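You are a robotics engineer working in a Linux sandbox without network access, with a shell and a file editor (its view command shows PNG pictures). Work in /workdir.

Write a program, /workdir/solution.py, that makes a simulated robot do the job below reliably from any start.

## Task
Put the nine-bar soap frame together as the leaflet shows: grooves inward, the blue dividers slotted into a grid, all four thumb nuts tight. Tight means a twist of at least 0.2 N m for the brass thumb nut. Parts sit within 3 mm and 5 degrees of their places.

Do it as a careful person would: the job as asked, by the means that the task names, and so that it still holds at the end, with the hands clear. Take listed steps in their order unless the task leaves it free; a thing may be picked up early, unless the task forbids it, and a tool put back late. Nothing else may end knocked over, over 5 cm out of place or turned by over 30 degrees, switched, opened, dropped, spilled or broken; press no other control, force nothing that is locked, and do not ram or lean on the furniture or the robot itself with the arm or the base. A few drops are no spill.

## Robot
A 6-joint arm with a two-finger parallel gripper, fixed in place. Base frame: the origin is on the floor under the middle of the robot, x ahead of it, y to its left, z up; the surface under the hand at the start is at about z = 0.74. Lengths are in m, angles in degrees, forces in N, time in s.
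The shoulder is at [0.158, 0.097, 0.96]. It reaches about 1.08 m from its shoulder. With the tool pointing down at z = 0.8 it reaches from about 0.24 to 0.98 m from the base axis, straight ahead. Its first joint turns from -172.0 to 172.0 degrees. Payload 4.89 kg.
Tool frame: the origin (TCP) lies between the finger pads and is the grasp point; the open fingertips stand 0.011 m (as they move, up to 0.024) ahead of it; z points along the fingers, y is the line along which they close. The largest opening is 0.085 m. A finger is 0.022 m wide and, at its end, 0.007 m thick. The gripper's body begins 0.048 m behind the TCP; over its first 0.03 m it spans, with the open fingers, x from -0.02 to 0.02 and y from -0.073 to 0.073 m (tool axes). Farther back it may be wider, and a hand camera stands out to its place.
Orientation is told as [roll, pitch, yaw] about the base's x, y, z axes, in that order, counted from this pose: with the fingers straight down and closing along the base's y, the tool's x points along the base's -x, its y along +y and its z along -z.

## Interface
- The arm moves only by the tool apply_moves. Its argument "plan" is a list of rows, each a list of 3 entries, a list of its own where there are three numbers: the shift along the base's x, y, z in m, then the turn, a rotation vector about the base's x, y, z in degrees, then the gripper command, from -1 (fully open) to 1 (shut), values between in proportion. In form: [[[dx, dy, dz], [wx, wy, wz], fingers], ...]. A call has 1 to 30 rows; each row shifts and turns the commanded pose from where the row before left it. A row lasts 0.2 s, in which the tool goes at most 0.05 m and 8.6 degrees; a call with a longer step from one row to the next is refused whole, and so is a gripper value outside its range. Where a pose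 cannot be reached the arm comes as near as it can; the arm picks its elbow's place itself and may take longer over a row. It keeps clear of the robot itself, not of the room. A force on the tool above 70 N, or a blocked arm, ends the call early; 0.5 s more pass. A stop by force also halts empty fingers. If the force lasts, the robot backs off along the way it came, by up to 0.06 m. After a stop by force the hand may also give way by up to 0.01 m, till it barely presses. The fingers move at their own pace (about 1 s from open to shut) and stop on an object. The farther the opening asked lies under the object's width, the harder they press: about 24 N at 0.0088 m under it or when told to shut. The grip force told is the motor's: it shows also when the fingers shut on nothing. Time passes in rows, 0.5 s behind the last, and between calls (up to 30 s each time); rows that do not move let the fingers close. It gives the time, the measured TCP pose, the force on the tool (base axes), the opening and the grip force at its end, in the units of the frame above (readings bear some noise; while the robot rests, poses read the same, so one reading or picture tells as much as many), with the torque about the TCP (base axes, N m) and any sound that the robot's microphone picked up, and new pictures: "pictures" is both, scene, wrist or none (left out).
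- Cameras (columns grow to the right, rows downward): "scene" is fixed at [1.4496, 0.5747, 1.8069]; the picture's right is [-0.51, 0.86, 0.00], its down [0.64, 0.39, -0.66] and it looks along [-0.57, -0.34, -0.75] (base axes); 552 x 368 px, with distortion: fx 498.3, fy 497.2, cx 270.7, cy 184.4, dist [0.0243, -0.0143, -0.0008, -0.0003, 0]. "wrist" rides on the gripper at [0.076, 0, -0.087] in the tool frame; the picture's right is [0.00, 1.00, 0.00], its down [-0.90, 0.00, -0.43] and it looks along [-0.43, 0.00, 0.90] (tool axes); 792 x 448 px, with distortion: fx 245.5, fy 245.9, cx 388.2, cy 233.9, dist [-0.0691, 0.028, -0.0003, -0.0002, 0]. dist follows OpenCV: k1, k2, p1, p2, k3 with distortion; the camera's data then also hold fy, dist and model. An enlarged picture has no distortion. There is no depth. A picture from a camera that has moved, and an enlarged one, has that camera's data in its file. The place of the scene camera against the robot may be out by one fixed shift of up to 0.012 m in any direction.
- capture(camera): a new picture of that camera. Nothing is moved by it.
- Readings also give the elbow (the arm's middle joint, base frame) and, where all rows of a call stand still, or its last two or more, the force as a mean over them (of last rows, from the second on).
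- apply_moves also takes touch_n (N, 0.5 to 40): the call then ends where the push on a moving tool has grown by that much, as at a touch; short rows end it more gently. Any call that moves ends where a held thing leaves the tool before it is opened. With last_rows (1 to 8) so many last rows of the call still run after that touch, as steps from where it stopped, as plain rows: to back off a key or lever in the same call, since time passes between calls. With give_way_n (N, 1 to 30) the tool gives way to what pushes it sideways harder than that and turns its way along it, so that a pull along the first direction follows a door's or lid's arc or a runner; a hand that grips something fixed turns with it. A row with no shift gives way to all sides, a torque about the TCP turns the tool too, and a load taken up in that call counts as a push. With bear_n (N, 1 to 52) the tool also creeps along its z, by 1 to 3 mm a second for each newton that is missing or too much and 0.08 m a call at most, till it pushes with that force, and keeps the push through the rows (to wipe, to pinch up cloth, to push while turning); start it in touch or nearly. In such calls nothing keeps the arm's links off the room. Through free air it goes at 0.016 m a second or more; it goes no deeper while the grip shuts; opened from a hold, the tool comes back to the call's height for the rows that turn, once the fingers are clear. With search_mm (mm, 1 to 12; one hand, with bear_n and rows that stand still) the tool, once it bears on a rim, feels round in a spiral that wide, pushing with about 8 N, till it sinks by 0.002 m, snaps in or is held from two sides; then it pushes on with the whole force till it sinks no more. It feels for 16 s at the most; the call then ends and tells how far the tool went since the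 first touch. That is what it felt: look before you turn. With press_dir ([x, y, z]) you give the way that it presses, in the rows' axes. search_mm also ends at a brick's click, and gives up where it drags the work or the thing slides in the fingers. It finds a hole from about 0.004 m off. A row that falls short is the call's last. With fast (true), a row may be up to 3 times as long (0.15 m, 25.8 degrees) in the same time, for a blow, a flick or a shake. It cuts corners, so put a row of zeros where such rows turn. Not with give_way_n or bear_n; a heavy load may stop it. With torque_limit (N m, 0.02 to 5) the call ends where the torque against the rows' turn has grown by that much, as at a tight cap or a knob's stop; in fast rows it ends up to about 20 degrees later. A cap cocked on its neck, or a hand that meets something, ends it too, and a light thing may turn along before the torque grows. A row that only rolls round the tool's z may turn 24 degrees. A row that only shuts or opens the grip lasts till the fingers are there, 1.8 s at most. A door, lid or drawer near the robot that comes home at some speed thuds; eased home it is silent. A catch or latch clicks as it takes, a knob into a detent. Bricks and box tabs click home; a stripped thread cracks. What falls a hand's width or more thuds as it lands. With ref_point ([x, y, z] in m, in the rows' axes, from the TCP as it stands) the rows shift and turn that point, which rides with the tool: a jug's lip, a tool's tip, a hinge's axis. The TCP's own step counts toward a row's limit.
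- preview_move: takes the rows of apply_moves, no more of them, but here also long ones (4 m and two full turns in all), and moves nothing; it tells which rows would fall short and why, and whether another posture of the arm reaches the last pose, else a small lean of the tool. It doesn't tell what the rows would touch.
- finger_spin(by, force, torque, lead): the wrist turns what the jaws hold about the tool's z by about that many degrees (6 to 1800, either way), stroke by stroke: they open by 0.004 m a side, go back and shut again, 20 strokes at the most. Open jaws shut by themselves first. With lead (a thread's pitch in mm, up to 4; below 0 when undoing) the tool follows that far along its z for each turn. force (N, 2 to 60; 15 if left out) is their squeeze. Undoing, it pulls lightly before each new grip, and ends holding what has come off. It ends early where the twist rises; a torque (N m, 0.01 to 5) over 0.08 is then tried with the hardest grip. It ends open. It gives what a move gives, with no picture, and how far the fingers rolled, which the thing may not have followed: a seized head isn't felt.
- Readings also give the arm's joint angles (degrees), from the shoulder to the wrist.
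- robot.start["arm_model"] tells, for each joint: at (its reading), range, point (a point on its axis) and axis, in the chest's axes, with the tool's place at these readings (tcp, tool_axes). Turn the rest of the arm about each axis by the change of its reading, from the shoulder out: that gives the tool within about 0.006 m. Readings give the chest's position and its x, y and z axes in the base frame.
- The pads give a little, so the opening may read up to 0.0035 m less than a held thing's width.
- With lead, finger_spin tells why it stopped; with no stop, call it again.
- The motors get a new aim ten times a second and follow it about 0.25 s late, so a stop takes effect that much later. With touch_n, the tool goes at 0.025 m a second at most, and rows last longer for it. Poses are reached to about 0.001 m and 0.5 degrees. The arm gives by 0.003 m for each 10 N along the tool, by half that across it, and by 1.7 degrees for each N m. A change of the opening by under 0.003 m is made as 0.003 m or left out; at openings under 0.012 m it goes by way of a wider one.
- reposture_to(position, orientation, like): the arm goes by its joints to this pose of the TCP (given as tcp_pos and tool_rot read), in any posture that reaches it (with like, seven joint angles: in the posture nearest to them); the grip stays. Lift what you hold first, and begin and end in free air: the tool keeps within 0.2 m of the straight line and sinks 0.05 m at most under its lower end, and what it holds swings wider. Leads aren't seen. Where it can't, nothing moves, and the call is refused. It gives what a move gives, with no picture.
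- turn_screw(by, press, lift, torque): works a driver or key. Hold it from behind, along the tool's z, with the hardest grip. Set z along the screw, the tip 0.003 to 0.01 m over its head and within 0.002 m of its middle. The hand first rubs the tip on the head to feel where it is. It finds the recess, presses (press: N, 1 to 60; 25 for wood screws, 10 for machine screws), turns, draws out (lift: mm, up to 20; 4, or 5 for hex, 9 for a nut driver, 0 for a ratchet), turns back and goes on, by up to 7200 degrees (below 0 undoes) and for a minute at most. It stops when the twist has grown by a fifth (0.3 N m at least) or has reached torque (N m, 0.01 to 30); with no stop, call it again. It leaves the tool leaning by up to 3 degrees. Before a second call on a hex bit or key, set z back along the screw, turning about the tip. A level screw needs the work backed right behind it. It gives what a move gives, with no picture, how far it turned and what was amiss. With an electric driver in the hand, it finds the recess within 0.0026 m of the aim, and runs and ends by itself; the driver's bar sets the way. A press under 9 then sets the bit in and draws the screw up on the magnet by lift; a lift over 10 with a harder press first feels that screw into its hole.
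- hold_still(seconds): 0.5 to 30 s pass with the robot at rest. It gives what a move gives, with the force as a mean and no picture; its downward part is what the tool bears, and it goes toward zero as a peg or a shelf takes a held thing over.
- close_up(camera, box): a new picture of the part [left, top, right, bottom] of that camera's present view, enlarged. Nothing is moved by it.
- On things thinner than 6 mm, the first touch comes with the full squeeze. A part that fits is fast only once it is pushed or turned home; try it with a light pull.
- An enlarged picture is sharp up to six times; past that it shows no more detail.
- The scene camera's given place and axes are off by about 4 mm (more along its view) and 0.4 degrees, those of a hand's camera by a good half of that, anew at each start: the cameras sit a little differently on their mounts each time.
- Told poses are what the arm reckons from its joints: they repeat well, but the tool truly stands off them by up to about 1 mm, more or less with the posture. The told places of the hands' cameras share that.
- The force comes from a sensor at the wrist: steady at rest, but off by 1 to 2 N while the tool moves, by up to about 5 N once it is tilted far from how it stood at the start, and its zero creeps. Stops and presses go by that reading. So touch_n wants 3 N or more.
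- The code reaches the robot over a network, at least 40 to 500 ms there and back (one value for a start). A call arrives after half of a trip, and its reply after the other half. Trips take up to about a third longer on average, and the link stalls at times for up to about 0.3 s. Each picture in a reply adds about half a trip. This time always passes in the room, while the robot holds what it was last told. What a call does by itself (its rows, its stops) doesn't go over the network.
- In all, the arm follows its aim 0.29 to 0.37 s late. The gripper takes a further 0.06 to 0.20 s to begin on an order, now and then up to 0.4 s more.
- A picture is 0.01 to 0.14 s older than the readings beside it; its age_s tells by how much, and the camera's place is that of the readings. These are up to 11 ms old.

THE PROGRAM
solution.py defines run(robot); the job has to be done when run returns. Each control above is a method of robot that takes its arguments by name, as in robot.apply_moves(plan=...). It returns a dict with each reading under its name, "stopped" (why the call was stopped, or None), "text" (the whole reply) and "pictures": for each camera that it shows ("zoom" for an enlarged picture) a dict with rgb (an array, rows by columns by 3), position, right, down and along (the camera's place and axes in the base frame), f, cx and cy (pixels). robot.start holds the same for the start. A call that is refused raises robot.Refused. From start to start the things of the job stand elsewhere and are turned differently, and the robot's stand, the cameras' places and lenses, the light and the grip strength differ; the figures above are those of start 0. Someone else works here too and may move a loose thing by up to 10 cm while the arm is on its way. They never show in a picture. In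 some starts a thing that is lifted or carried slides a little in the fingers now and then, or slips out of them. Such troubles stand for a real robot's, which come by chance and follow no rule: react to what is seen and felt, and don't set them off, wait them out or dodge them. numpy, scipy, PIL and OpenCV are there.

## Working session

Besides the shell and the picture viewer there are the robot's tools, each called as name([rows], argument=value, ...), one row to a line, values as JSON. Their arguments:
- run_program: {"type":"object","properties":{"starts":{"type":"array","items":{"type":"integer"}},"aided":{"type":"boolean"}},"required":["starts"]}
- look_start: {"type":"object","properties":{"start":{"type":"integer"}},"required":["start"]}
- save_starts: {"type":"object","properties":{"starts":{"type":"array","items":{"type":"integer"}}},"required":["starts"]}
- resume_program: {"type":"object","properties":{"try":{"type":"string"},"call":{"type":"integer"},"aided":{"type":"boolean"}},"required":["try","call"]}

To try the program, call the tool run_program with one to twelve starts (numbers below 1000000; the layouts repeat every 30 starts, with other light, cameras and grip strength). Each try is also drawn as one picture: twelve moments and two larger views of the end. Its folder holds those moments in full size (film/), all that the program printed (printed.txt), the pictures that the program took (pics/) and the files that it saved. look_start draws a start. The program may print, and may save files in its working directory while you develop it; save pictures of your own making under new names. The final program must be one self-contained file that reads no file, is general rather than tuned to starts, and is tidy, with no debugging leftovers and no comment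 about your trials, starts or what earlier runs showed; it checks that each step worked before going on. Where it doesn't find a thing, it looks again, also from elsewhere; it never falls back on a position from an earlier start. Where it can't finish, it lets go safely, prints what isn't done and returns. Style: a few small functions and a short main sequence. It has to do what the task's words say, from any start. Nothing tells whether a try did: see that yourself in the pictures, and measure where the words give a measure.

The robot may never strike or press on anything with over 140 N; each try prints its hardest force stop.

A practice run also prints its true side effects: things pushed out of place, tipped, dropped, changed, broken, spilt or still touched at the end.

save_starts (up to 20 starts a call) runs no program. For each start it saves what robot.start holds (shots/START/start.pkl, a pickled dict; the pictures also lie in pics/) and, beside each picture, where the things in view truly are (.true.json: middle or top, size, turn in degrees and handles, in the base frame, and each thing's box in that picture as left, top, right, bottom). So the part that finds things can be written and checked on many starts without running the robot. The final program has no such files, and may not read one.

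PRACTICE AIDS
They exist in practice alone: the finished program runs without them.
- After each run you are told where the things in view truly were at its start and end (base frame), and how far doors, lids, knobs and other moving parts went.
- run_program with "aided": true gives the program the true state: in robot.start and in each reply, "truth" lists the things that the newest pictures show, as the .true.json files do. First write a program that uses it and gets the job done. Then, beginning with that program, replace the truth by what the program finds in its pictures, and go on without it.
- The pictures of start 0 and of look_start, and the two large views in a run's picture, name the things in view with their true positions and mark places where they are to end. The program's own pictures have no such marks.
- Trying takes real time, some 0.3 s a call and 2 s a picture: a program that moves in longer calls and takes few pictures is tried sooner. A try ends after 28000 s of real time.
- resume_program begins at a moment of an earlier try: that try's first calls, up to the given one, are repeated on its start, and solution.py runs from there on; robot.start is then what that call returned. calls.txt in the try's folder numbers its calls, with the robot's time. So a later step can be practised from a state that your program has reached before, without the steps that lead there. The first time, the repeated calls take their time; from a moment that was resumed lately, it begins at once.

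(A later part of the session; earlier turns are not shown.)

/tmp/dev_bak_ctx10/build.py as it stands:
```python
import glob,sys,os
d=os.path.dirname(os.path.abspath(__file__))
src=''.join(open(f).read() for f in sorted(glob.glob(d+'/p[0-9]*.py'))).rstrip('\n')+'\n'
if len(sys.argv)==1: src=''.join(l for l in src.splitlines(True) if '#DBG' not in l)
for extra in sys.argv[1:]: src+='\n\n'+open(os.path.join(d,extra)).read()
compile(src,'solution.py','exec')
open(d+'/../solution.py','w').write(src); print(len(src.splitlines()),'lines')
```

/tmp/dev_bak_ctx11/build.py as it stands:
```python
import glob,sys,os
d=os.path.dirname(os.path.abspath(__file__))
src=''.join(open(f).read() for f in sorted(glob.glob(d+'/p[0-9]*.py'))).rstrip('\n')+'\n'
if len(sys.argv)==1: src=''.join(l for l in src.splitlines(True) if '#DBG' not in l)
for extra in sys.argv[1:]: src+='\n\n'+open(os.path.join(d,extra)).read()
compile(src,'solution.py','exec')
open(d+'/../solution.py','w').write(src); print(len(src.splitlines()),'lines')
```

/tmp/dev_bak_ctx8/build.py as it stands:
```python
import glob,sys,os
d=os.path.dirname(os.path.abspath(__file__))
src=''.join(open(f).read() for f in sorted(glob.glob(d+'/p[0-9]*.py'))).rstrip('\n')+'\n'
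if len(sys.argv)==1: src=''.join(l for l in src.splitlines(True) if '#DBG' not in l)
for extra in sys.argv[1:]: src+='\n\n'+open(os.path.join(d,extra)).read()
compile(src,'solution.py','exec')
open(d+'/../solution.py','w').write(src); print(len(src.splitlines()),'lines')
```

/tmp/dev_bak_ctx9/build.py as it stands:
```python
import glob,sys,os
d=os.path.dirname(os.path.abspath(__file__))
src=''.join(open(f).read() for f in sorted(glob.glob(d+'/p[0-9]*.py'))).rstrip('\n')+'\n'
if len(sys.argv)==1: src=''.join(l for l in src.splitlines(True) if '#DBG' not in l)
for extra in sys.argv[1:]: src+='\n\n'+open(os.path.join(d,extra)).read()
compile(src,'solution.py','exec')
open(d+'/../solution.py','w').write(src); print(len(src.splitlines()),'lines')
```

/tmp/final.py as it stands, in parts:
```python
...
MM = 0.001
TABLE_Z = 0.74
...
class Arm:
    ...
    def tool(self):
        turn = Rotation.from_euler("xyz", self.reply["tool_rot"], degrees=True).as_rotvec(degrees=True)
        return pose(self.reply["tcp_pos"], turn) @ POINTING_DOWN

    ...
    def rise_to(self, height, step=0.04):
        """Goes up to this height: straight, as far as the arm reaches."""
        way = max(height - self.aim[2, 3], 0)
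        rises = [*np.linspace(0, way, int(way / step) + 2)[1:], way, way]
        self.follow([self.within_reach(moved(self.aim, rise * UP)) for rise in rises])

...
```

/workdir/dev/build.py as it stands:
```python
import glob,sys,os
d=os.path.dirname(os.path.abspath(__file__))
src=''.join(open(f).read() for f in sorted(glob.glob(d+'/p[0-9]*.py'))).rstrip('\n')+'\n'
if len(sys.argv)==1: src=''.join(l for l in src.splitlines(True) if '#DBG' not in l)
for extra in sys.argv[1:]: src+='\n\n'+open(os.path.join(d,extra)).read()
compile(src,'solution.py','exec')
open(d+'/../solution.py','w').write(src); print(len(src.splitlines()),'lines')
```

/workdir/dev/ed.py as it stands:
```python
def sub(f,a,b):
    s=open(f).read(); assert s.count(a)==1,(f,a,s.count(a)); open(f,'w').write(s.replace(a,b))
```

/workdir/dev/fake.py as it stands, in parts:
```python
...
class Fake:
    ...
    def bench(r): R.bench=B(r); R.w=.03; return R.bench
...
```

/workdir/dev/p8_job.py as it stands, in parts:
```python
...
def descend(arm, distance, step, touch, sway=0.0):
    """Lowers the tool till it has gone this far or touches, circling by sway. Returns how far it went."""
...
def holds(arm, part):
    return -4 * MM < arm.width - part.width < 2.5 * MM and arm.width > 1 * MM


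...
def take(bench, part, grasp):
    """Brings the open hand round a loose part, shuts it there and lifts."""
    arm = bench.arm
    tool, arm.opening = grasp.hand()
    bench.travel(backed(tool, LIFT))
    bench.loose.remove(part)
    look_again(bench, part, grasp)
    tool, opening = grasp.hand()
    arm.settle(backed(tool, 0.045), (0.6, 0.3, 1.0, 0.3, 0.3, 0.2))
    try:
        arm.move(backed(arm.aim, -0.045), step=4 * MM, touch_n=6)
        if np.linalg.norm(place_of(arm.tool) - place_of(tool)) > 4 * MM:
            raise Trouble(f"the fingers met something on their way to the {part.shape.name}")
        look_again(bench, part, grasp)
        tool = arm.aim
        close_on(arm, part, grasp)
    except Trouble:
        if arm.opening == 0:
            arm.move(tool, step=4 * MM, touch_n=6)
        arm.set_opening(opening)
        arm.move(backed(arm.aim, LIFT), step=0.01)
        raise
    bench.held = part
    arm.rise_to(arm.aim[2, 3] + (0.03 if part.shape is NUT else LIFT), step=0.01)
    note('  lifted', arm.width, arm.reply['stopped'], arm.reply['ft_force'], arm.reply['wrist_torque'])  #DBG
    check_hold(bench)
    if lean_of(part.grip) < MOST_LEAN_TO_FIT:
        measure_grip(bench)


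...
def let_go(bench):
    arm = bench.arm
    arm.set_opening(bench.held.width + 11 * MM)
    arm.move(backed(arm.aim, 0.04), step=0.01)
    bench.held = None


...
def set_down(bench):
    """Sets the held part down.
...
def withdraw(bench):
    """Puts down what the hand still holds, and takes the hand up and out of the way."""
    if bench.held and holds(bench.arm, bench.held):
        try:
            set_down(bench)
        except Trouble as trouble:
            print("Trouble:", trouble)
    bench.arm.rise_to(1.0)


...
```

```bash
cd /workdir/dev; cat ed.py; cat p4_arm.py; cat p7_bench.py
```

```text
def sub(f,a,b):
    s=open(f).read(); assert s.count(a)==1,(f,a,s.count(a)); open(f,'w').write(s.replace(a,b))
# ---------------------------------------------------------------- the arm

POINTING_DOWN = pose(turn=(0, 180, 0))
UPPER_ARM, FOREARM, WRIST_ASIDE, WRIST_AHEAD, HAND_LENGTH = 0.425, 0.392, 0.134, 0.1, 0.242
LINK_RADIUS, ROLL_RANGE = 0.042, 169
NUT_Z, CLEAR_Z, LOW_LOOK_Z, OVER_LEAFLET_Z = 0.765, 0.845, 0.9, 1.08
FELL_SHORT = "it fell short"


def hand_down(position, yaw, lean=(0, 0, 0)):
    """The tool's pose with the fingers down, leant by a rotation vector and then turned by yaw."""
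    return level(*position, yaw) @ pose(turn=lean) @ POINTING_DOWN


def yaw_and_lean(tool):
    lean = unit(np.cross(-UP, tool[:3, 2])) * tilt_of(tool)
    yaw = yaw_of(pose(turn=-lean) @ tool @ POINTING_DOWN)
    return yaw, carry(level(0, 0, 0, -yaw), lean)


@dataclass
class Posture:
    """How the arm stands for a pose of the tool."""
    slack: float
    swing: float
    roll: float
    links: np.ndarray

    def is_possible(self):
        return 5 * MM < self.slack < 0.62 and abs(self.swing) < 165 and abs(self.roll) < ROLL_RANGE


class Arm:
    """Moves the robot and keeps its last readings."""

    def __init__(self, robot):
        self.robot, self.reply = robot, robot.start
        self.shoulder = np.add(robot.start["chest position"], robot.start["arm_model"]["point"][0])
        self.aim, self.opening = self.tool, 0.03

    @property
    def tool(self):
        turn = Rotation.from_euler("xyz", self.reply["tool_rot"], degrees=True).as_rotvec(degrees=True)
        return pose(self.reply["tcp_pos"], turn) @ POINTING_DOWN

    @property
    def width(self):
        return self.reply["grip_width"]

    def posture(self, tool):
        """The reach left over, the first and last joint's angles, and points along the forearm and wrist."""
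        ahead, fingers = tool[:3, 2], tool[:3, 1]
        centre = place_of(tool) - HAND_LENGTH * ahead
        x, y, _ = centre - self.shoulder
        swing = np.arctan2(y, x) - np.arcsin(min(WRIST_ASIDE / np.hypot(x, y), 1))
        aside = np.array([-np.sin(swing), np.cos(swing), 0])
        outward = unit(np.cross(ahead, aside))
        knee = centre - WRIST_AHEAD * outward
        hinge = knee - WRIST_ASIDE * aside
        span = np.linalg.norm(hinge - self.shoulder)
        line = (hinge - self.shoulder) / span
        foot = (span ** 2 + UPPER_ARM ** 2 - FOREARM ** 2) / (2 * span)
        elbow = self.shoulder + foot * line + np.sqrt(max(UPPER_ARM ** 2 - foot ** 2, 0)) * np.cross(line, aside)
        roll = np.arctan2(fingers @ outward, fingers @ np.cross(outward, ahead))
        links = through([elbow, hinge, knee - 0.15 * aside, knee, centre, centre + 0.14 * ahead], 0.02)
        return Posture(UPPER_ARM + FOREARM - span, np.degrees(swing), np.degrees(roll), links)

    def drawn_in(self, tool, slack=10 * MM):
        """The pose, drawn toward the shoulder till the arm has this much reach left over."""
        while self.posture(tool).slack < slack:
            tool = moved(tool, 2 * MM * unit((self.shoulder - place_of(tool)) * (1, 1, 0)))
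        return tool

    def within_reach(self, tool):
        """The pose, drawn in and turned as far as the arm needs."""
        tool = self.drawn_in(tool)
        roll = self.posture(tool).roll
        return tool @ pose(turn=(0, 0, np.clip(roll, -ROLL_RANGE, ROLL_RANGE) - roll))

    def path(self, start, goal, step=0.04):
        """Poses along a line, as straight as the arm reaches; the hand turns the way that its last joint allows."""
        ends = []
        for tool in (start, goal):
            (yaw, lean), posture = yaw_and_lean(tool), self.posture(tool)
            free_yaw = posture.swing - posture.roll
            ends.append(np.array([*place_of(tool), free_yaw + wrapped(yaw - free_yaw), *lean]))
        change = ends[1] - ends[0]
        count = max(np.linalg.norm(change[:3]) / step, (abs(change[3]) + np.linalg.norm(change[4:])) / 8)
        between = [hand_down(v[:3], v[3], v[4:]) for v in np.linspace(*ends, int(count) + 2)[1:-1]]
        return [*(self.drawn_in(tool, 2 * MM) for tool in between), goal]

    def follow(self, poses, openings=None, **options):
        """Goes through the poses, with these openings of the fingers. Returns why it stopped early, or None."""
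        rows = []
        for goal, self.opening in zip(poses, openings or len(poses) * [self.opening]):
            shift, turn = place_of(goal) - place_of(self.aim), turn_of(goal @ inverse(self.aim))
            count = int(max(np.linalg.norm(shift) / 0.049, np.linalg.norm(turn) / 8.5)) + 1
            shift, turn = np.round(shift / count, 4), np.round(turn / count, 2)
            rows += count * [[shift.tolist(), turn.tolist(), float(np.clip(1 - self.opening / 0.0425, -1, 1))]]
            self.aim = moved(self.aim, count * shift, count * turn)
        for first in range(0, len(rows), 30):
            self.reply = self.robot.apply_moves(plan=rows[first:first + 30], **options)
            if self.reply["stopped"]:
                self.aim = self.tool
                return self.reply["stopped"]
        return None

    def move(self, *goals, step=0.04, **options):
        """Goes from goal to goal. Returns why it did not get to the last, or None."""
        poses = [self.aim]
        for goal in goals:
            poses += self.path(poses[-1], goal, step)
        stopped = self.follow(poses[1:] + 2 * poses[-1:], **options)
        off = change_of(inverse(self.aim) @ self.tool)
        if np.linalg.norm(off[:3]) > 4 or np.linalg.norm(off[3:]) > 2:
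            self.aim, stopped = self.tool, stopped or FELL_SHORT
            note('SHORT', off)  #DBG
        return stopped

    def settle(self, goal, tolerance=(0.2, 0.2, 1.0, 0.11, 0.11, 0.11)):
        """Brings the tool to the goal within the tolerance (mm and degrees, in its own axes).

        The motors make no step under 1 mm or half a degree, and so each move ends a little off, by
        chance. An axis that is off is stepped away and back till it lands well; the others stay put.
        """
        self.move(goal)
        for attempt in range(24):
            off = change_of(inverse(goal) @ self.tool)
            wrong = np.abs(off) > np.multiply(tolerance, 1 + attempt / 24)
            if not wrong.any():
                break
            aim = self.aim @ nudge(-0.3 * off * wrong)
            away = aim @ nudge(np.multiply(wrong, (2, 2, -2, 1.1, 1.1, 1.1)) * (1 + attempt * 0.13 % 0.5))
            self.follow([moved(away, 4 * MM * wrong[4] * UP), aim, aim, aim])
        note('settle', attempt, off)  #DBG

    def set_opening(self, opening):
        self.opening = opening
        return self.follow([self.aim])

    def rise_to(self, height, step=0.04):
        """Goes up to this height: straight, as far as the arm reaches."""
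        way = max(height - self.aim[2, 3], 0)
        rises = [*np.linspace(0, way, int(way / step) + 2)[1:], way, way]
        self.follow([self.within_reach(moved(self.aim, rise * UP)) for rise in rises])

    def press(self, force, **options):
        """Pushes along the fingers with this force. Returns how far the tool sank."""
        start = self.tool[2, 3]
        first = self.tool  #DBG
        self.follow(20 * [self.aim], bear_n=force, **options)
        self.aim = self.tool
        note('press', change_of(inverse(first) @ self.tool), self.reply['ft_force'], self.reply['stopped'], self.reply['text'].split('chest axes')[-1][55:])  #DBG
        return start - self.tool[2, 3]

    def spin(self, degrees, torque):
        """Screws on what stands between the fingers. Returns the twist at which it stopped, in N m, or 0."""
        self.reply = self.robot.finger_spin(by=degrees, force=50, torque=torque, lead=PITCH)
        self.aim, self.opening = self.tool, self.width
        note('spin', self.reply['fingers rolled'], self.reply['strokes'], self.reply['stopped'], self.reply['tcp_pos'], self.reply['tool_rot'], self.width)  #DBG
        why = self.reply["stopped"] or ""
        slipped_at = re.search(r"([\d.]+) N m", why)
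        return torque if "torque asked" in why else float(slipped_at[1]) if slipped_at else 0.0


# ---------------------------------------------------------------- what lies on the table

ON_TABLE = (5, 5, 0.01, 0.01, 0.01, 3)
ANY_WAY = (2, 2, 3, 1, 2, 1)


class Trouble(Exception):
    """A step did not work."""


def best_way_round(views, part, others=(), reach=4 * MM):
    """Fits a part that may have slid on the table; a standing wall is tried with its grooves to either side."""
    ways = [part.flipped((0, 0, yaw)) for yaw in ((0, 180) if part.shape in WALLS and is_level(part.pose) else (0,))]
    spread = (*ON_TABLE[:5], 0.01 if part.shape is NUT else ON_TABLE[5])
    matches = [fit(views, [way], spread, reach, others, pose(part.middle())) for way in ways]
    best = np.argmax([match.mean() for match in matches])
    part.pose = ways[best].pose
    return matches[best].min()


def mottle(view, base):
    """How uneven the picture is where the base's plain dark top would be."""
    shades = from_above(view, carry(base.pose, grid_about((0, 0), 0.08, 0.01, 0))).mean(axis=-1)
    return shades.std() / shades.mean()


def base_near(views, guess):
    """The likeliest base near the guess, with its score. Things that stand at its ends blur where these lie."""
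    def scored(start):
        trials = [Part(BASE, start) for _ in views]
        scores = [fit([view], [trial], (5, 5, 5, 0.01, 0.01, 3), 8 * MM).mean() - 2 * mottle(view, trial)
                  for view, trial in zip(views, trials)]
        return np.mean(scores), trials[np.argmax(scores)].pose

    hits = [scored(part.pose) for view in views for _, part in search([view], BASE, guess, 0.13, 3 * MM, most=2)]
    _, best = max(hits, key=lambda hit: hit[0], default=(0, pose(guess)))
    score, best = max((scored(best @ pose((x * MM, 0, 0))) for x in range(-72, 73, 12)), key=lambda hit: hit[0])
    return score, Part(BASE, level(*place_of(best)[:2], TABLE_Z + BASE.rest * MM, yaw_of(best)))


def soap_points(views, centre, others):
    """Points on top of the pink soap bars that lie about the kit."""
    top = grid_about(centre, 0.6, 4 * MM, TABLE_Z + SOAP_HEIGHT * MM)
    pink, other = False, False
    for view, points in product(views, (top, top - (SOAP_HEIGHT - 5) * MM * UP)):
        colours, shown = from_above(view, points), view.shows(points, others)
        is_pink = colours @ np.float32(PINK) > 0.07 * colours.sum(axis=-1) + 5
        pink, other = pink | (shown & is_pink & (points is top)), other | (shown & ~is_pink)
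    return top[pink & ~other]


def find_leaflet(views, base):
    """The leaflet's face, which leans back from its foot beside the base, in a list; or an empty list."""
    found = []
    for side in (0, 180):
        spot = base.pose @ level(0, 0, 0, side) @ pose((0, 0.28, 0))
        found += search(views, LEAFLET_FOOT, place_of(spot), 0.15, 3 * MM, others=[base.box()],
                        yaws=yaw_of(spot) + np.arange(-16, 17), most=1)
    found.sort(key=lambda hit: -hit[0])
    note('leaflet', [(round(float(f[0]), 2), show(f[1].pose @ pose((0, .0965, 0)))) for f in found])  #DBG
    face = pose(turn=(LEAFLET_SLOPE, 0, 0)) @ pose((0, LEAFLET.size[1] * MM / 2, 0))
    return [Part(LEAFLET, foot.pose @ face) for _, foot in found[:1]]


def holder_on(floor):
    """The parts of the dividers' holder whose floor has this pose."""
    rise = (HOLDER_RAIL.rest - HOLDER_FLOOR.rest) * MM
    return [Part(HOLDER_FLOOR, floor), *(Part(HOLDER_RAIL, floor @ pose((x, 0, rise))) for x in (-0.056, 0.056))]


class Bench:
    """The base, the parts fitted to it, the parts that wait, and what else stands in the way.

    last_pose is that of the part last handled, and misses are the tool's poses in the grasps at it that failed.
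    """

    def __init__(self, robot):
        self.arm = Arm(robot)
        self.eye = Eye(self.arm)
        self.base, self.fitted, self.loose, self.held = None, [], [], None
        self.last_pose, self.misses = np.eye(4), []
        self.leaflet, self.holder, self.soap, self.places = [], [], np.zeros((0, 3)), []

    @property
    def frame(self):
        return [self.base, *self.fitted]

    def free_seats(self, shape):
        return [seat for seat in shape.seats if not any(part.seat is seat for part in self.fitted)]

    def waiting(self, shape):
        return [part for part in self.loose if part.shape is shape]

    def missing(self, shape):
        in_hand = self.held is not None and self.held.shape is shape
        return len(self.free_seats(shape)) - len(self.waiting(shape)) - in_hand

    def boxes(self, but=None):
        return [part.box() for part in self.frame + self.loose if part is not but]

    def obstacles(self, but=None):
        studs = [(x * MM, y * MM, z * MM) for x, y in STUDS for z in range(2, STUD_HEIGHT + 1, 3)]
        boxes = [part.box() for part in self.fitted + self.loose + self.leaflet + self.holder if part is not but]
        boxes.append(Part(BASE, moved(self.base.pose, -7 * MM * UP)).box())
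        points = np.vstack([self.soap, carry(self.base.pose, studs), *(box.surface() for box in boxes)])
        return Obstacles(cKDTree(points), self.base.box())

    def is_clear(self, tool, obstacles):
        """Tells whether the hand and what it holds keep away from all things, and above the kit unless with a nut."""
        points = carry(tool, hand_points(self.held.width if self.held else self.arm.opening))
        if self.held:
            points = np.vstack([points, Part(self.held.shape, tool @ self.held.grip).box().surface(0.01)])
        floor = NUT_Z if self.held and self.held.shape is NUT else CLEAR_Z
        return (points[:, 2].min() > floor and obstacles.gaps(points, 0.02).min() > 12 * MM
                and obstacles.gaps(self.arm.posture(tool).links, 0.07).min() > LINK_RADIUS)

    def travel(self, goal):
        """Goes up as far as is needed to clear everything, across, and down to the goal."""
        arm, obstacles = self.arm, self.obstacles()
        for height in np.arange(min(arm.aim[2, 3], goal[2, 3]), 1.2, 0.01):
            corners = [arm.within_reach(moved(tool, (height - tool[2, 3]) * UP)) if tool[2, 3] < height else tool
                       for tool in (arm.aim, goal)]
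            if all(self.is_clear(tool, obstacles) for tool in [corners[0], *arm.path(*corners, 0.015)]):
                break
        if height > max(0.93, arm.aim[2, 3], goal[2, 3]): note('  high', height)  #DBG
        stopped = arm.move(*corners, goal, step=0.02 if self.held else 0.04)
        if stopped == FELL_SHORT:
            stopped = arm.move(corners[1], goal, step=0.02)
        if stopped:
            raise Trouble(f"the arm was stopped on its way: {stopped}")

    def look(self, points=None):
        """A picture from the hand, in which what it holds counts as blocking the view."""
        view = self.eye.look(points)
        if self.held:
            view.blockers.append(Part(self.held.shape, self.arm.tool @ self.held.grip).box())
        return view

    def looks_from(self, stations, z, points=None, centre=None):
        """Pictures from over these stations (x, y and the hand's yaw, along the base's axes) round it or a centre.

        The hand stays over the kit, since what stands behind the leaflet is not known.
        """
        offset = np.zeros(3) if centre is None else carry(inverse(self.base.pose), centre)
        centre = carry(self.base.pose, np.clip(offset, (-0.4, -0.22, 0), (0.4, 0.22, 0)))
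        swing = self.arm.posture(hand_down(centre, 0)).swing
        base = level(*centre, swing + wrapped(yaw_of(self.base.pose) - swing, 180))
        if self.arm.posture(self.arm.aim).roll > 0:
            stations = stations[::-1]
        views = []
        for x, y, yaw in stations:
            self.travel(self.arm.within_reach(hand_down((*carry(base, (x, y, 0))[:2], z), yaw_of(base) + yaw)))
            views.append(self.look(points))
        return views

    def overview(self, centre=None, points=None):
        return self.looks_from([(0, 0, 90), (0, 0, 0), (0, 0, -90)], OVER_LEAFLET_Z, points, centre)

    def frame_points(self):
        return self.base.corners(5, (0, STUD_HEIGHT))

    def find_base(self):
        """Finds the base in the scene's picture, and then from above. Returns the views from above, or None."""
        scene = View(self.arm.robot.capture(camera="scene")["pictures"]["scene"])
        hits = search([scene], BASE, self.arm.shoulder + (0.25, 0, 0), 0.9, 6 * MM)
        hits = sorted(((score - mottle(scene, part), part) for score, part in hits), key=lambda hit: -hit[0])
        for guess in [part for score, part in hits if score > hits[0][0] - 0.1]:
            self.base = guess
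            views = self.overview()
            score, self.base = base_near(views, place_of(guess.pose))
            note('base', round(score, 2), show(self.base.pose))  #DBG
            if score > 0.3:
                return views
        return None

    def calibrate(self, high):
        """Fits the mount of the hand's camera to these views of the base and to closer ones."""
        low = self.looks_from([(0.04, 0, 90), (-0.02, 0, 0), (-0.04, 0, -90)], LOW_LOOK_Z, self.frame_points())
        for reach in (8 * MM, 2 * MM):
            fit(high + low, [self.base], ON_TABLE, reach, calibrate=True)
        match = min(match_of([view], [self.base]).mean() for view in high + low)
        note('calibrated', round(match, 2), show(self.base.pose), change_of(low[0].mount))  #DBG
        self.eye.mount = low[0].mount if match > MATCH else np.eye(4)
        return match > MATCH

    def survey(self):
        """Finds the base, calibrates the hand's camera on it, and finds all the rest."""
        for _ in range(3):
            self.arm.rise_to(OVER_LEAFLET_Z)
            with suppress(Trouble):
                if (views := self.find_base()) and self.calibrate(views):
                    break
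        else:
            raise Trouble("the frame's base was not found")
        self.leaflet = find_leaflet(views, self.base)
        self.take_stock(views, self.find_standing, (*WALLS, NUT))
        self.find_holder(views)
        self.soap = soap_points(views, place_of(self.base.pose), self.boxes())
        self.places = [place_of(part.pose) for part in self.loose if part.shape not in DIVIDERS]

    def find_holder(self, views):
        """Finds the dividers, which hide each other from afar, from right above them; and so their holder."""
        for _, guess in self.sightings(views, LONG_DIVIDER, 0.48)[:3]:
            close = self.overview(guess.middle(), guess.corners(125))
            for shape in DIVIDERS:
                self.find_standing(close, shape, 0.12, guess.middle())
            if dividers := [part for part in self.loose if part.shape in DIVIDERS]:
                x, y, _ = np.mean([part.middle() for part in dividers], axis=0)
                self.holder = holder_on(level(x, y, TABLE_Z + HOLDER_FLOOR.rest * MM, yaw_of(dividers[0].pose)))
                return

    def follow_holder(self, views):
        """Follows the dividers' holder, which is light and may have been pushed."""
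        for floor in self.holder[:1]:
            trials = [Part(HOLDER_FLOOR, floor.pose @ pose((0, shift * MM, 0))) for shift in (0, -10, 10, -20, 20)]
            matches = [fit(views, [trial], ON_TABLE, 8 * MM, self.boxes()).mean() for trial in trials]
            note('holder', np.array(matches), show(trials[np.argmax(matches)].pose))  #DBG
            if max(matches) > GOOD_MATCH:
                self.holder = holder_on(trials[np.argmax(matches)].pose)

    def take_stock(self, views, find, shapes=KIT):
        """Looks for the parts that are missing: in these views, and then from all round the base."""
        for station in [None, (0.25, 0, 0), (-0.25, 0, 0), (0, 0.2, 0), (0, -0.2, 0)]:
            views = self.overview(carry(self.base.pose, station)) if station else views
            for shape in shapes:
                find(views, shape)
            if not any(self.missing(shape) for shape in shapes):
                break

    def find_lost(self, place):
        """Looks for the parts that are missing, however they lie, and first round this place."""
        if any(self.missing(shape) for shape in KIT):
            self.take_stock(self.overview(place), self.find_strays)

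    def forget_moved(self, views):
        """Follows the loose parts in the views, and forgets those that are no longer there."""
        for part in list(self.loose):
            others = self.boxes(but=part) + [leaflet.box() for leaflet in self.leaflet]
            showing = [view for view in views if view.shows(place_of(part.pose)[None], others)[0]]
            if len(showing) > 1 and part.shows_a_face() and best_way_round(showing, part, others) < MATCH:
                note('moved', part.shape.name, show(part.pose))  #DBG
                self.loose.remove(part)

    def find_strays(self, views, shape):
        """Adds the unknown parts of this shape, however they lie; each is borne out by closer pictures."""
        mistakes = []
        while self.missing(shape) > 0 and len(mistakes) < (3 if shape is NUT else 1):
            known = self.fitted + self.loose + self.leaflet
            if not (guess := stray_part(views, shape, place_of(self.base.pose), 0.4, known + mistakes)):
                break
            close = self.overview(guess.middle(), guess.corners(25, (15, -15 - shape.size[2])))
            if part := stray_part(close, shape, guess.middle(), 0.05, known, surely=True):
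                if shape in WALLS and abs(part.pose[2, 1]) > TURNED_UP:
                    part = as_it_fell(close, part, self.last_pose)
                come_to_rest(part)
                self.adopt(part)
            else:
                mistakes.append(guess)

    def adopt(self, part):
        """Counts a part that has fallen into its seat as fitted, and any other as loose."""
        for seat in self.free_seats(part.shape):
            place = self.base.pose @ seat
            x, y, z, *turn = change_of(inverse(place) @ part.pose)
            askew = np.hypot(*turn[:2]) > 8 or (part.shape is not NUT and abs(turn[2]) > 5)
            if part.shape in DIVIDERS:
                askew = tilt_of(part.pose) > 8 or abs(wrapped(yaw_of(part.pose) - yaw_of(place), 180)) > 5
            if np.hypot(x, y) < 4 and z < 10 and not askew:
                part.seat, part.pose = seat, place
        (self.loose if part.seat is None else self.fitted).append(part)
        note('found', part.shape.name, part.middle() / MM, turn_of(part.pose), 'SEATED' * (part.seat is not None))  #DBG

    def sightings(self, views, shape, half, centre=None):
        """Where the views seem to show a standing part that isn't known yet, as (score, Part), best first."""
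        centre = place_of(self.eye.tool_in(views[0])) if centre is None else centre
        screen, found = [part.box() for part in self.leaflet], []
        for score, part in search(views, shape, centre, half, 2 * MM, others=screen, most=14):
            if all(other.box().distance(part.box().surface(0.01)).min() > 2 * MM for other in self.fitted + self.loose):
                shifts = (0, -8, 8, -16, 16) if shape in DIVIDERS else (0,)
                trials = [Part(shape, part.pose @ pose((shift * MM, 0, 0))) for shift in shifts]
                matches = [best_way_round(views, trial, self.boxes()) for trial in trials]
                found.append((score + max(matches), trials[np.argmax(matches)]))
        found.sort(key=lambda hit: -hit[0])
        note('search', shape.name, [(round(float(score), 2), show(part.pose)) for score, part in found[:self.missing(shape) + 1]])  #DBG
        return found

    def find_standing(self, views, shape, half=0.48, centre=None):
        """Adds the missing parts of this shape that stand as they were laid out."""
        if self.missing(shape) > 0:
            hits = self.sightings(views, shape, half, centre)[:self.missing(shape)]
            self.loose += [part for score, part in hits if score > (1.33 if shape in (END_WALL, NUT) else 1.1)]

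    def refit_frame(self, views):
        """Follows the frame as a whole and then each part in its play. Returns how well the whole matches."""
        before = self.base.pose  #DBG
        match = fit(views, self.frame, (3, 3, 0.5, 0.02, 0.02, 1), 3 * MM, [part.box() for part in self.loose])
        note('frame', match, change_of(inverse(before) @ self.base.pose))  #DBG
        for part in self.fitted if match.max() > MATCH else ():
            before = part.pose  #DBG
            fit(views, [part], (0.5, 0.5, 0.05, 0.01, 0.01, 0.2), 1.5 * MM, self.boxes(but=part))
            note('   ', part.shape.name, change_of(inverse(before) @ part.pose)[[0, 1, 5]], change_of(inverse(self.base.pose @ part.seat) @ part.pose)[[0, 1, 2, 5]])  #DBG
        return match

    def shift_frame(self, motion):
        for part in self.frame:
            part.pose = motion @ part.pose

    def find_frame(self, views):
        """Follows the frame to where it now stands, even if it has been moved."""
        mark = (self.fitted or [self.base])[0]
        last = mark.pose
        if self.refit_frame(views).min() > MATCH:
            return
        for _, guess in search(views, mark.shape, place_of(last), 0.15, 3 * MM, z=last[2, 3],
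                               yaws=yaw_of(last) + np.arange(-45, 46)):
            self.shift_frame(guess.pose @ inverse(mark.pose))
            if self.refit_frame(views).min() > MATCH:
                return
        self.shift_frame(last @ inverse(mark.pose))
        raise Trouble("the frame is not to be seen")

    def seat_pose(self, shape, seat):
        """Where a part belongs: its ends follow the grooves of the walls as these really stand."""
        place = self.base.pose @ seat
        guides = [part for part in self.fitted if part.shape is (END_WALL if shape is LONG_DIVIDER else LONG_WALL)]
        if shape in (LONG_WALL, NUT):
            return place
        ends = []
        for end in carry(place, [(side * shape.size[0] * MM / 2, 0, 0) for side in (-1, 1)]):
            guide = min(guides, key=lambda part: part.box().distance(end))
            ends.append(carry(guide.pose @ inverse(self.base.pose @ guide.seat), end))
        x, y, _ = ends[1] - ends[0]
        return level(*np.mean(ends, axis=0)[:2], place[2, 3], np.degrees(np.arctan2(y, x)))
```

```bash
cd /workdir/dev; python3 - <<'E'
from ed import sub
sub('p8_job.py','''    if bench.held and holds(bench.arm, bench.held):
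        try:
            set_down(bench)
        except Trouble as trouble:
            print("Trouble:", trouble)
    bench.arm.rise_to(1.0)
''','''    arm = bench.arm
    if bench.held and holds(arm, bench.held):
        try:
            set_down(bench)
        except Trouble as trouble:
            print("Trouble:", trouble)
    if bench.held and holds(arm, bench.held):
        descend(arm, arm.tool[2, 3] - TABLE_Z, 2 * MM, 4)
        let_go(bench)
    arm.rise_to(1.0)
''')
E
cat fake.py | head -80; python3 build.py; (time timeout 500 python3 fake.py 0) 2>&1 | tail -15
```

```text
import sys; sys.path.insert(0,'..')
import lib; from lib import *; from truthlib import *
from multiprocessing import Pool
NAMES={'long wall':LONG_WALL,'end wall':END_WALL,'long divider strip':LONG_DIVIDER,'short divider strip':SHORT_DIVIDER,'brass thumb nut':NUT,'frame base':BASE}
LEAF={1:(.759,-.294,173),4:(.789,-.287,173),6:(.788,-.346,-179),7:(.829,-.302,-176),9:(.884,-.478,180)}
class Fake:
    class Refused(Exception): pass
    def __init__(s,k):
        s.start=start(k); s.r=dict(s.start); s.T=Arm(s).tool; s.t=0; s.worst={}; s.bench=None; s.calls=0; s.nutz=[]
    def reply(s,stopped=None,**k):
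        s.calls+=1
        return dict(tcp_pos=place_of(s.T).copy(),tool_rot=Rotation.from_matrix((s.T@POINTING_DOWN)[:3,:3]).as_euler('xyz',degrees=True),grip_width=s.w,stopped=stopped,gripper_force=0,ft_force=0,wrist_torque=0,**k)
    def rec(s,key,v,tag):
        if v<s.worst.get(key,(9,))[0]: s.worst[key]=(v,tag)
    def apply_moves(s,plan,**o):
        assert 1<=len(plan)<=30
        b=s.bench; fn=[f.name for f in __import__('traceback').extract_stack()]; tag=[f for f in fn if f in('approach','pick','take','hover','set_down','inspect','screw_down','survey','press_home','level_in_hand','lower_wall','lower_divider','lower_nut','let_go','withdraw','start_afresh','complete','drag_clear','install')][-1]
        for sh,tu,g in plan:
            assert np.linalg.norm(sh)<=.05 and np.linalg.norm(tu)<=8.6,(sh,tu)
            s.T=moved(s.T,sh,tu); s.t+=.2
            s.w=.0425*(1-g)
            if g==1 and (b.held or tag=='take'): s.w=b.held.width if b.held else s.part.width
            p=b.arm.posture(s.T); s.rec('slack',p.slack,tag); s.rec('roll',(172-abs(p.roll))/1000,tag)
            pts=carry(s.T,hand_points(s.w))
            if s.leaf:
                s.rec('leaf',s.leaf.distance(pts).min(),tag); s.rec('leaflink',s.leaf.distance(p.links).min()-LINK_RADIUS,tag)
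            if b.held:
                h=Part(b.held.shape,s.T@b.held.grip); hp=h.corners(0,(0,-h.shape.size[2])); hp=np.vstack([through([hp[i],hp[j]],.01) for i,j in((1,5),(3,7),(1,3),(5,7))])
                if s.leaf: s.rec('leafheld',s.leaf.distance(hp).min(),tag+' '+h.shape.name)
                for o_ in b.loose: s.rec('held-loose',o_.box().distance(hp).min(),tag+' '+h.shape.name)
                if b.held.shape is NUT and 'carry_round' in fn and 'travel' not in fn:
                    for o_ in b.fitted+b.loose+b.holder: s.rec('nut-in-hand',o_.box().distance(pts).min(),o_.shape.name); s.rec('nut-in',o_.box().distance(hp).min(),o_.shape.name)
                if b.held.shape is NUT and 'carry_round' in fn and 'travel' in fn: s.nutz.append(hp[:,2].min())
                if 'travel' in fn:
                    for o_ in b.fitted: s.rec('held-fitted',o_.box().distance(hp).min(),tag+' '+h.shape.name)
            if 'travel' in fn:
                for o_ in b.loose+b.fitted+b.holder: s.rec('hand',o_.box().distance(pts).min(),tag+' '+o_.shape.name+str(np.round(carry(inverse(b.base.pose),place_of(s.T))/MM)))
        s.t+=.9
        return s.reply()
    def finger_spin(s,**k): s.w=.039; s.w=.039; return s.reply('rose to the torque asked',**{'fingers rolled':0,'strokes':0})
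    def capture(s,camera): return s.start
    def close_up(s,camera,box):
        assert box[2]>box[0] and box[3]>box[1] and min(box)>=0 and box[2]<=792 and box[3]<=448,box
        c=s.T@s.bench.eye.seat; s.t+=.3
        return {'pictures':{'zoom':dict(rgb=np.zeros((8,8,3)),position=c[:3,3],right=c[:3,0],down=c[:3,1],along=c[:3,2],f=300,cx=4,cy=4)}}
def job(k):
    th=things(k); R=Fake(k); out=[]
    def parts(shape): return [Part(shape,level(*t['centre'][:2],TABLE_Z+shape.rest*MM,t['yaw'])) for t in th if NAMES.get(t['name']) is shape]
    L=[(*t['centre'][:2],t['yaw']) for t in th if t['name']=='leaflet'] or ([LEAF[k]] if k in LEAF else [])
    face=pose(turn=(LEAFLET_SLOPE,0,0))@pose((0,LEAFLET.size[1]*MM/2,0))
    leaf=[Part(LEAFLET,level(x,y,TABLE_Z,yaw)@pose((0,-.0965,0))@face) for x,y,yaw in L]; R.leaf=leaf[0].box() if leaf else None
    lib.fit=lib.match_of=lambda *a,**k:np.ones(2); lib.mottle=lambda *a:0; lib.find_leaflet=lambda *a:leaf; lib.soap_points=lambda *a:np.zeros((0,3))
    lib.search=lambda views,shape,*a,**k:[(1,p) for p in parts(shape)]; lib.base_near=lambda *a:(1,parts(BASE)[0])
    def note(*a):
        if a[0]=='approach' and (n.append(0) or len(n)%2): out.append('%s%s'%(a[1][0]+a[1].split()[1][0],'' if not any(a[2]) or 'div' in a[1] and not a[2][2] and a[2][0] in (0,-15) else str(a[2]).replace(' ','')+a[3].replace('room ','r').replace(' cost ','c')))
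        if a[0] in('dragged','  high'): out.append(str(a[:2]))
    n=[]
    lib.note=note; lib.print=lambda *a:None if 'together' in a[0] else out.append(' '.join(map(str,a))[:80])
    B=lib.Bench; pk=lib.take
    def bench(r): R.bench=B(r); R.w=.03; return R.bench
    def pick(b,part,g): R.part=part; pk(b,part,g)
    lib.Bench=bench; lib.take=pick
    try: lib.run(R)
    finally: lib.Bench=B; lib.take=pk
    out.append('nutz mean %.0f max %.0f'%((np.mean(R.nutz)-.74)/MM,(max(R.nutz)-.74)/MM))
    return '%d t=%.0f n=%d %s\n      %s'%(k,R.t,R.calls,' '.join(out)[:330],' '.join('%s %.0f(%s)'%(a,v/MM,t) for a,(v,t) in R.worst.items() if v<{'slack':.003,'roll':.002}.get(a,.008)))
if __name__=='__main__':
    for o in Pool(2).imap(job,[int(a) for a in sys.argv[1:]] or range(30)): print(o.rstrip(),flush=True)
1966 lines
0 t=619 n=210 lw lw(0,8,6)r20c11 lw ew ew ld ld sd sd tn tn tn tn nutz mean 32 max 40

real	0m12.267s
user	0m12.148s
sys	0m0.117s
```

```bash
cd /workdir/dev; python3 build.py; cp ../solution.py ../final_v1.py.txt; grep -n "DBG\|note(" ../solution.py | head; python3 -m pyflakes ../solution.py 2>&1 | head; awk 'length>120' ../solution.py | wc -l
```

```text
1966 lines
python3.13: No module named pyflakes
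0
```

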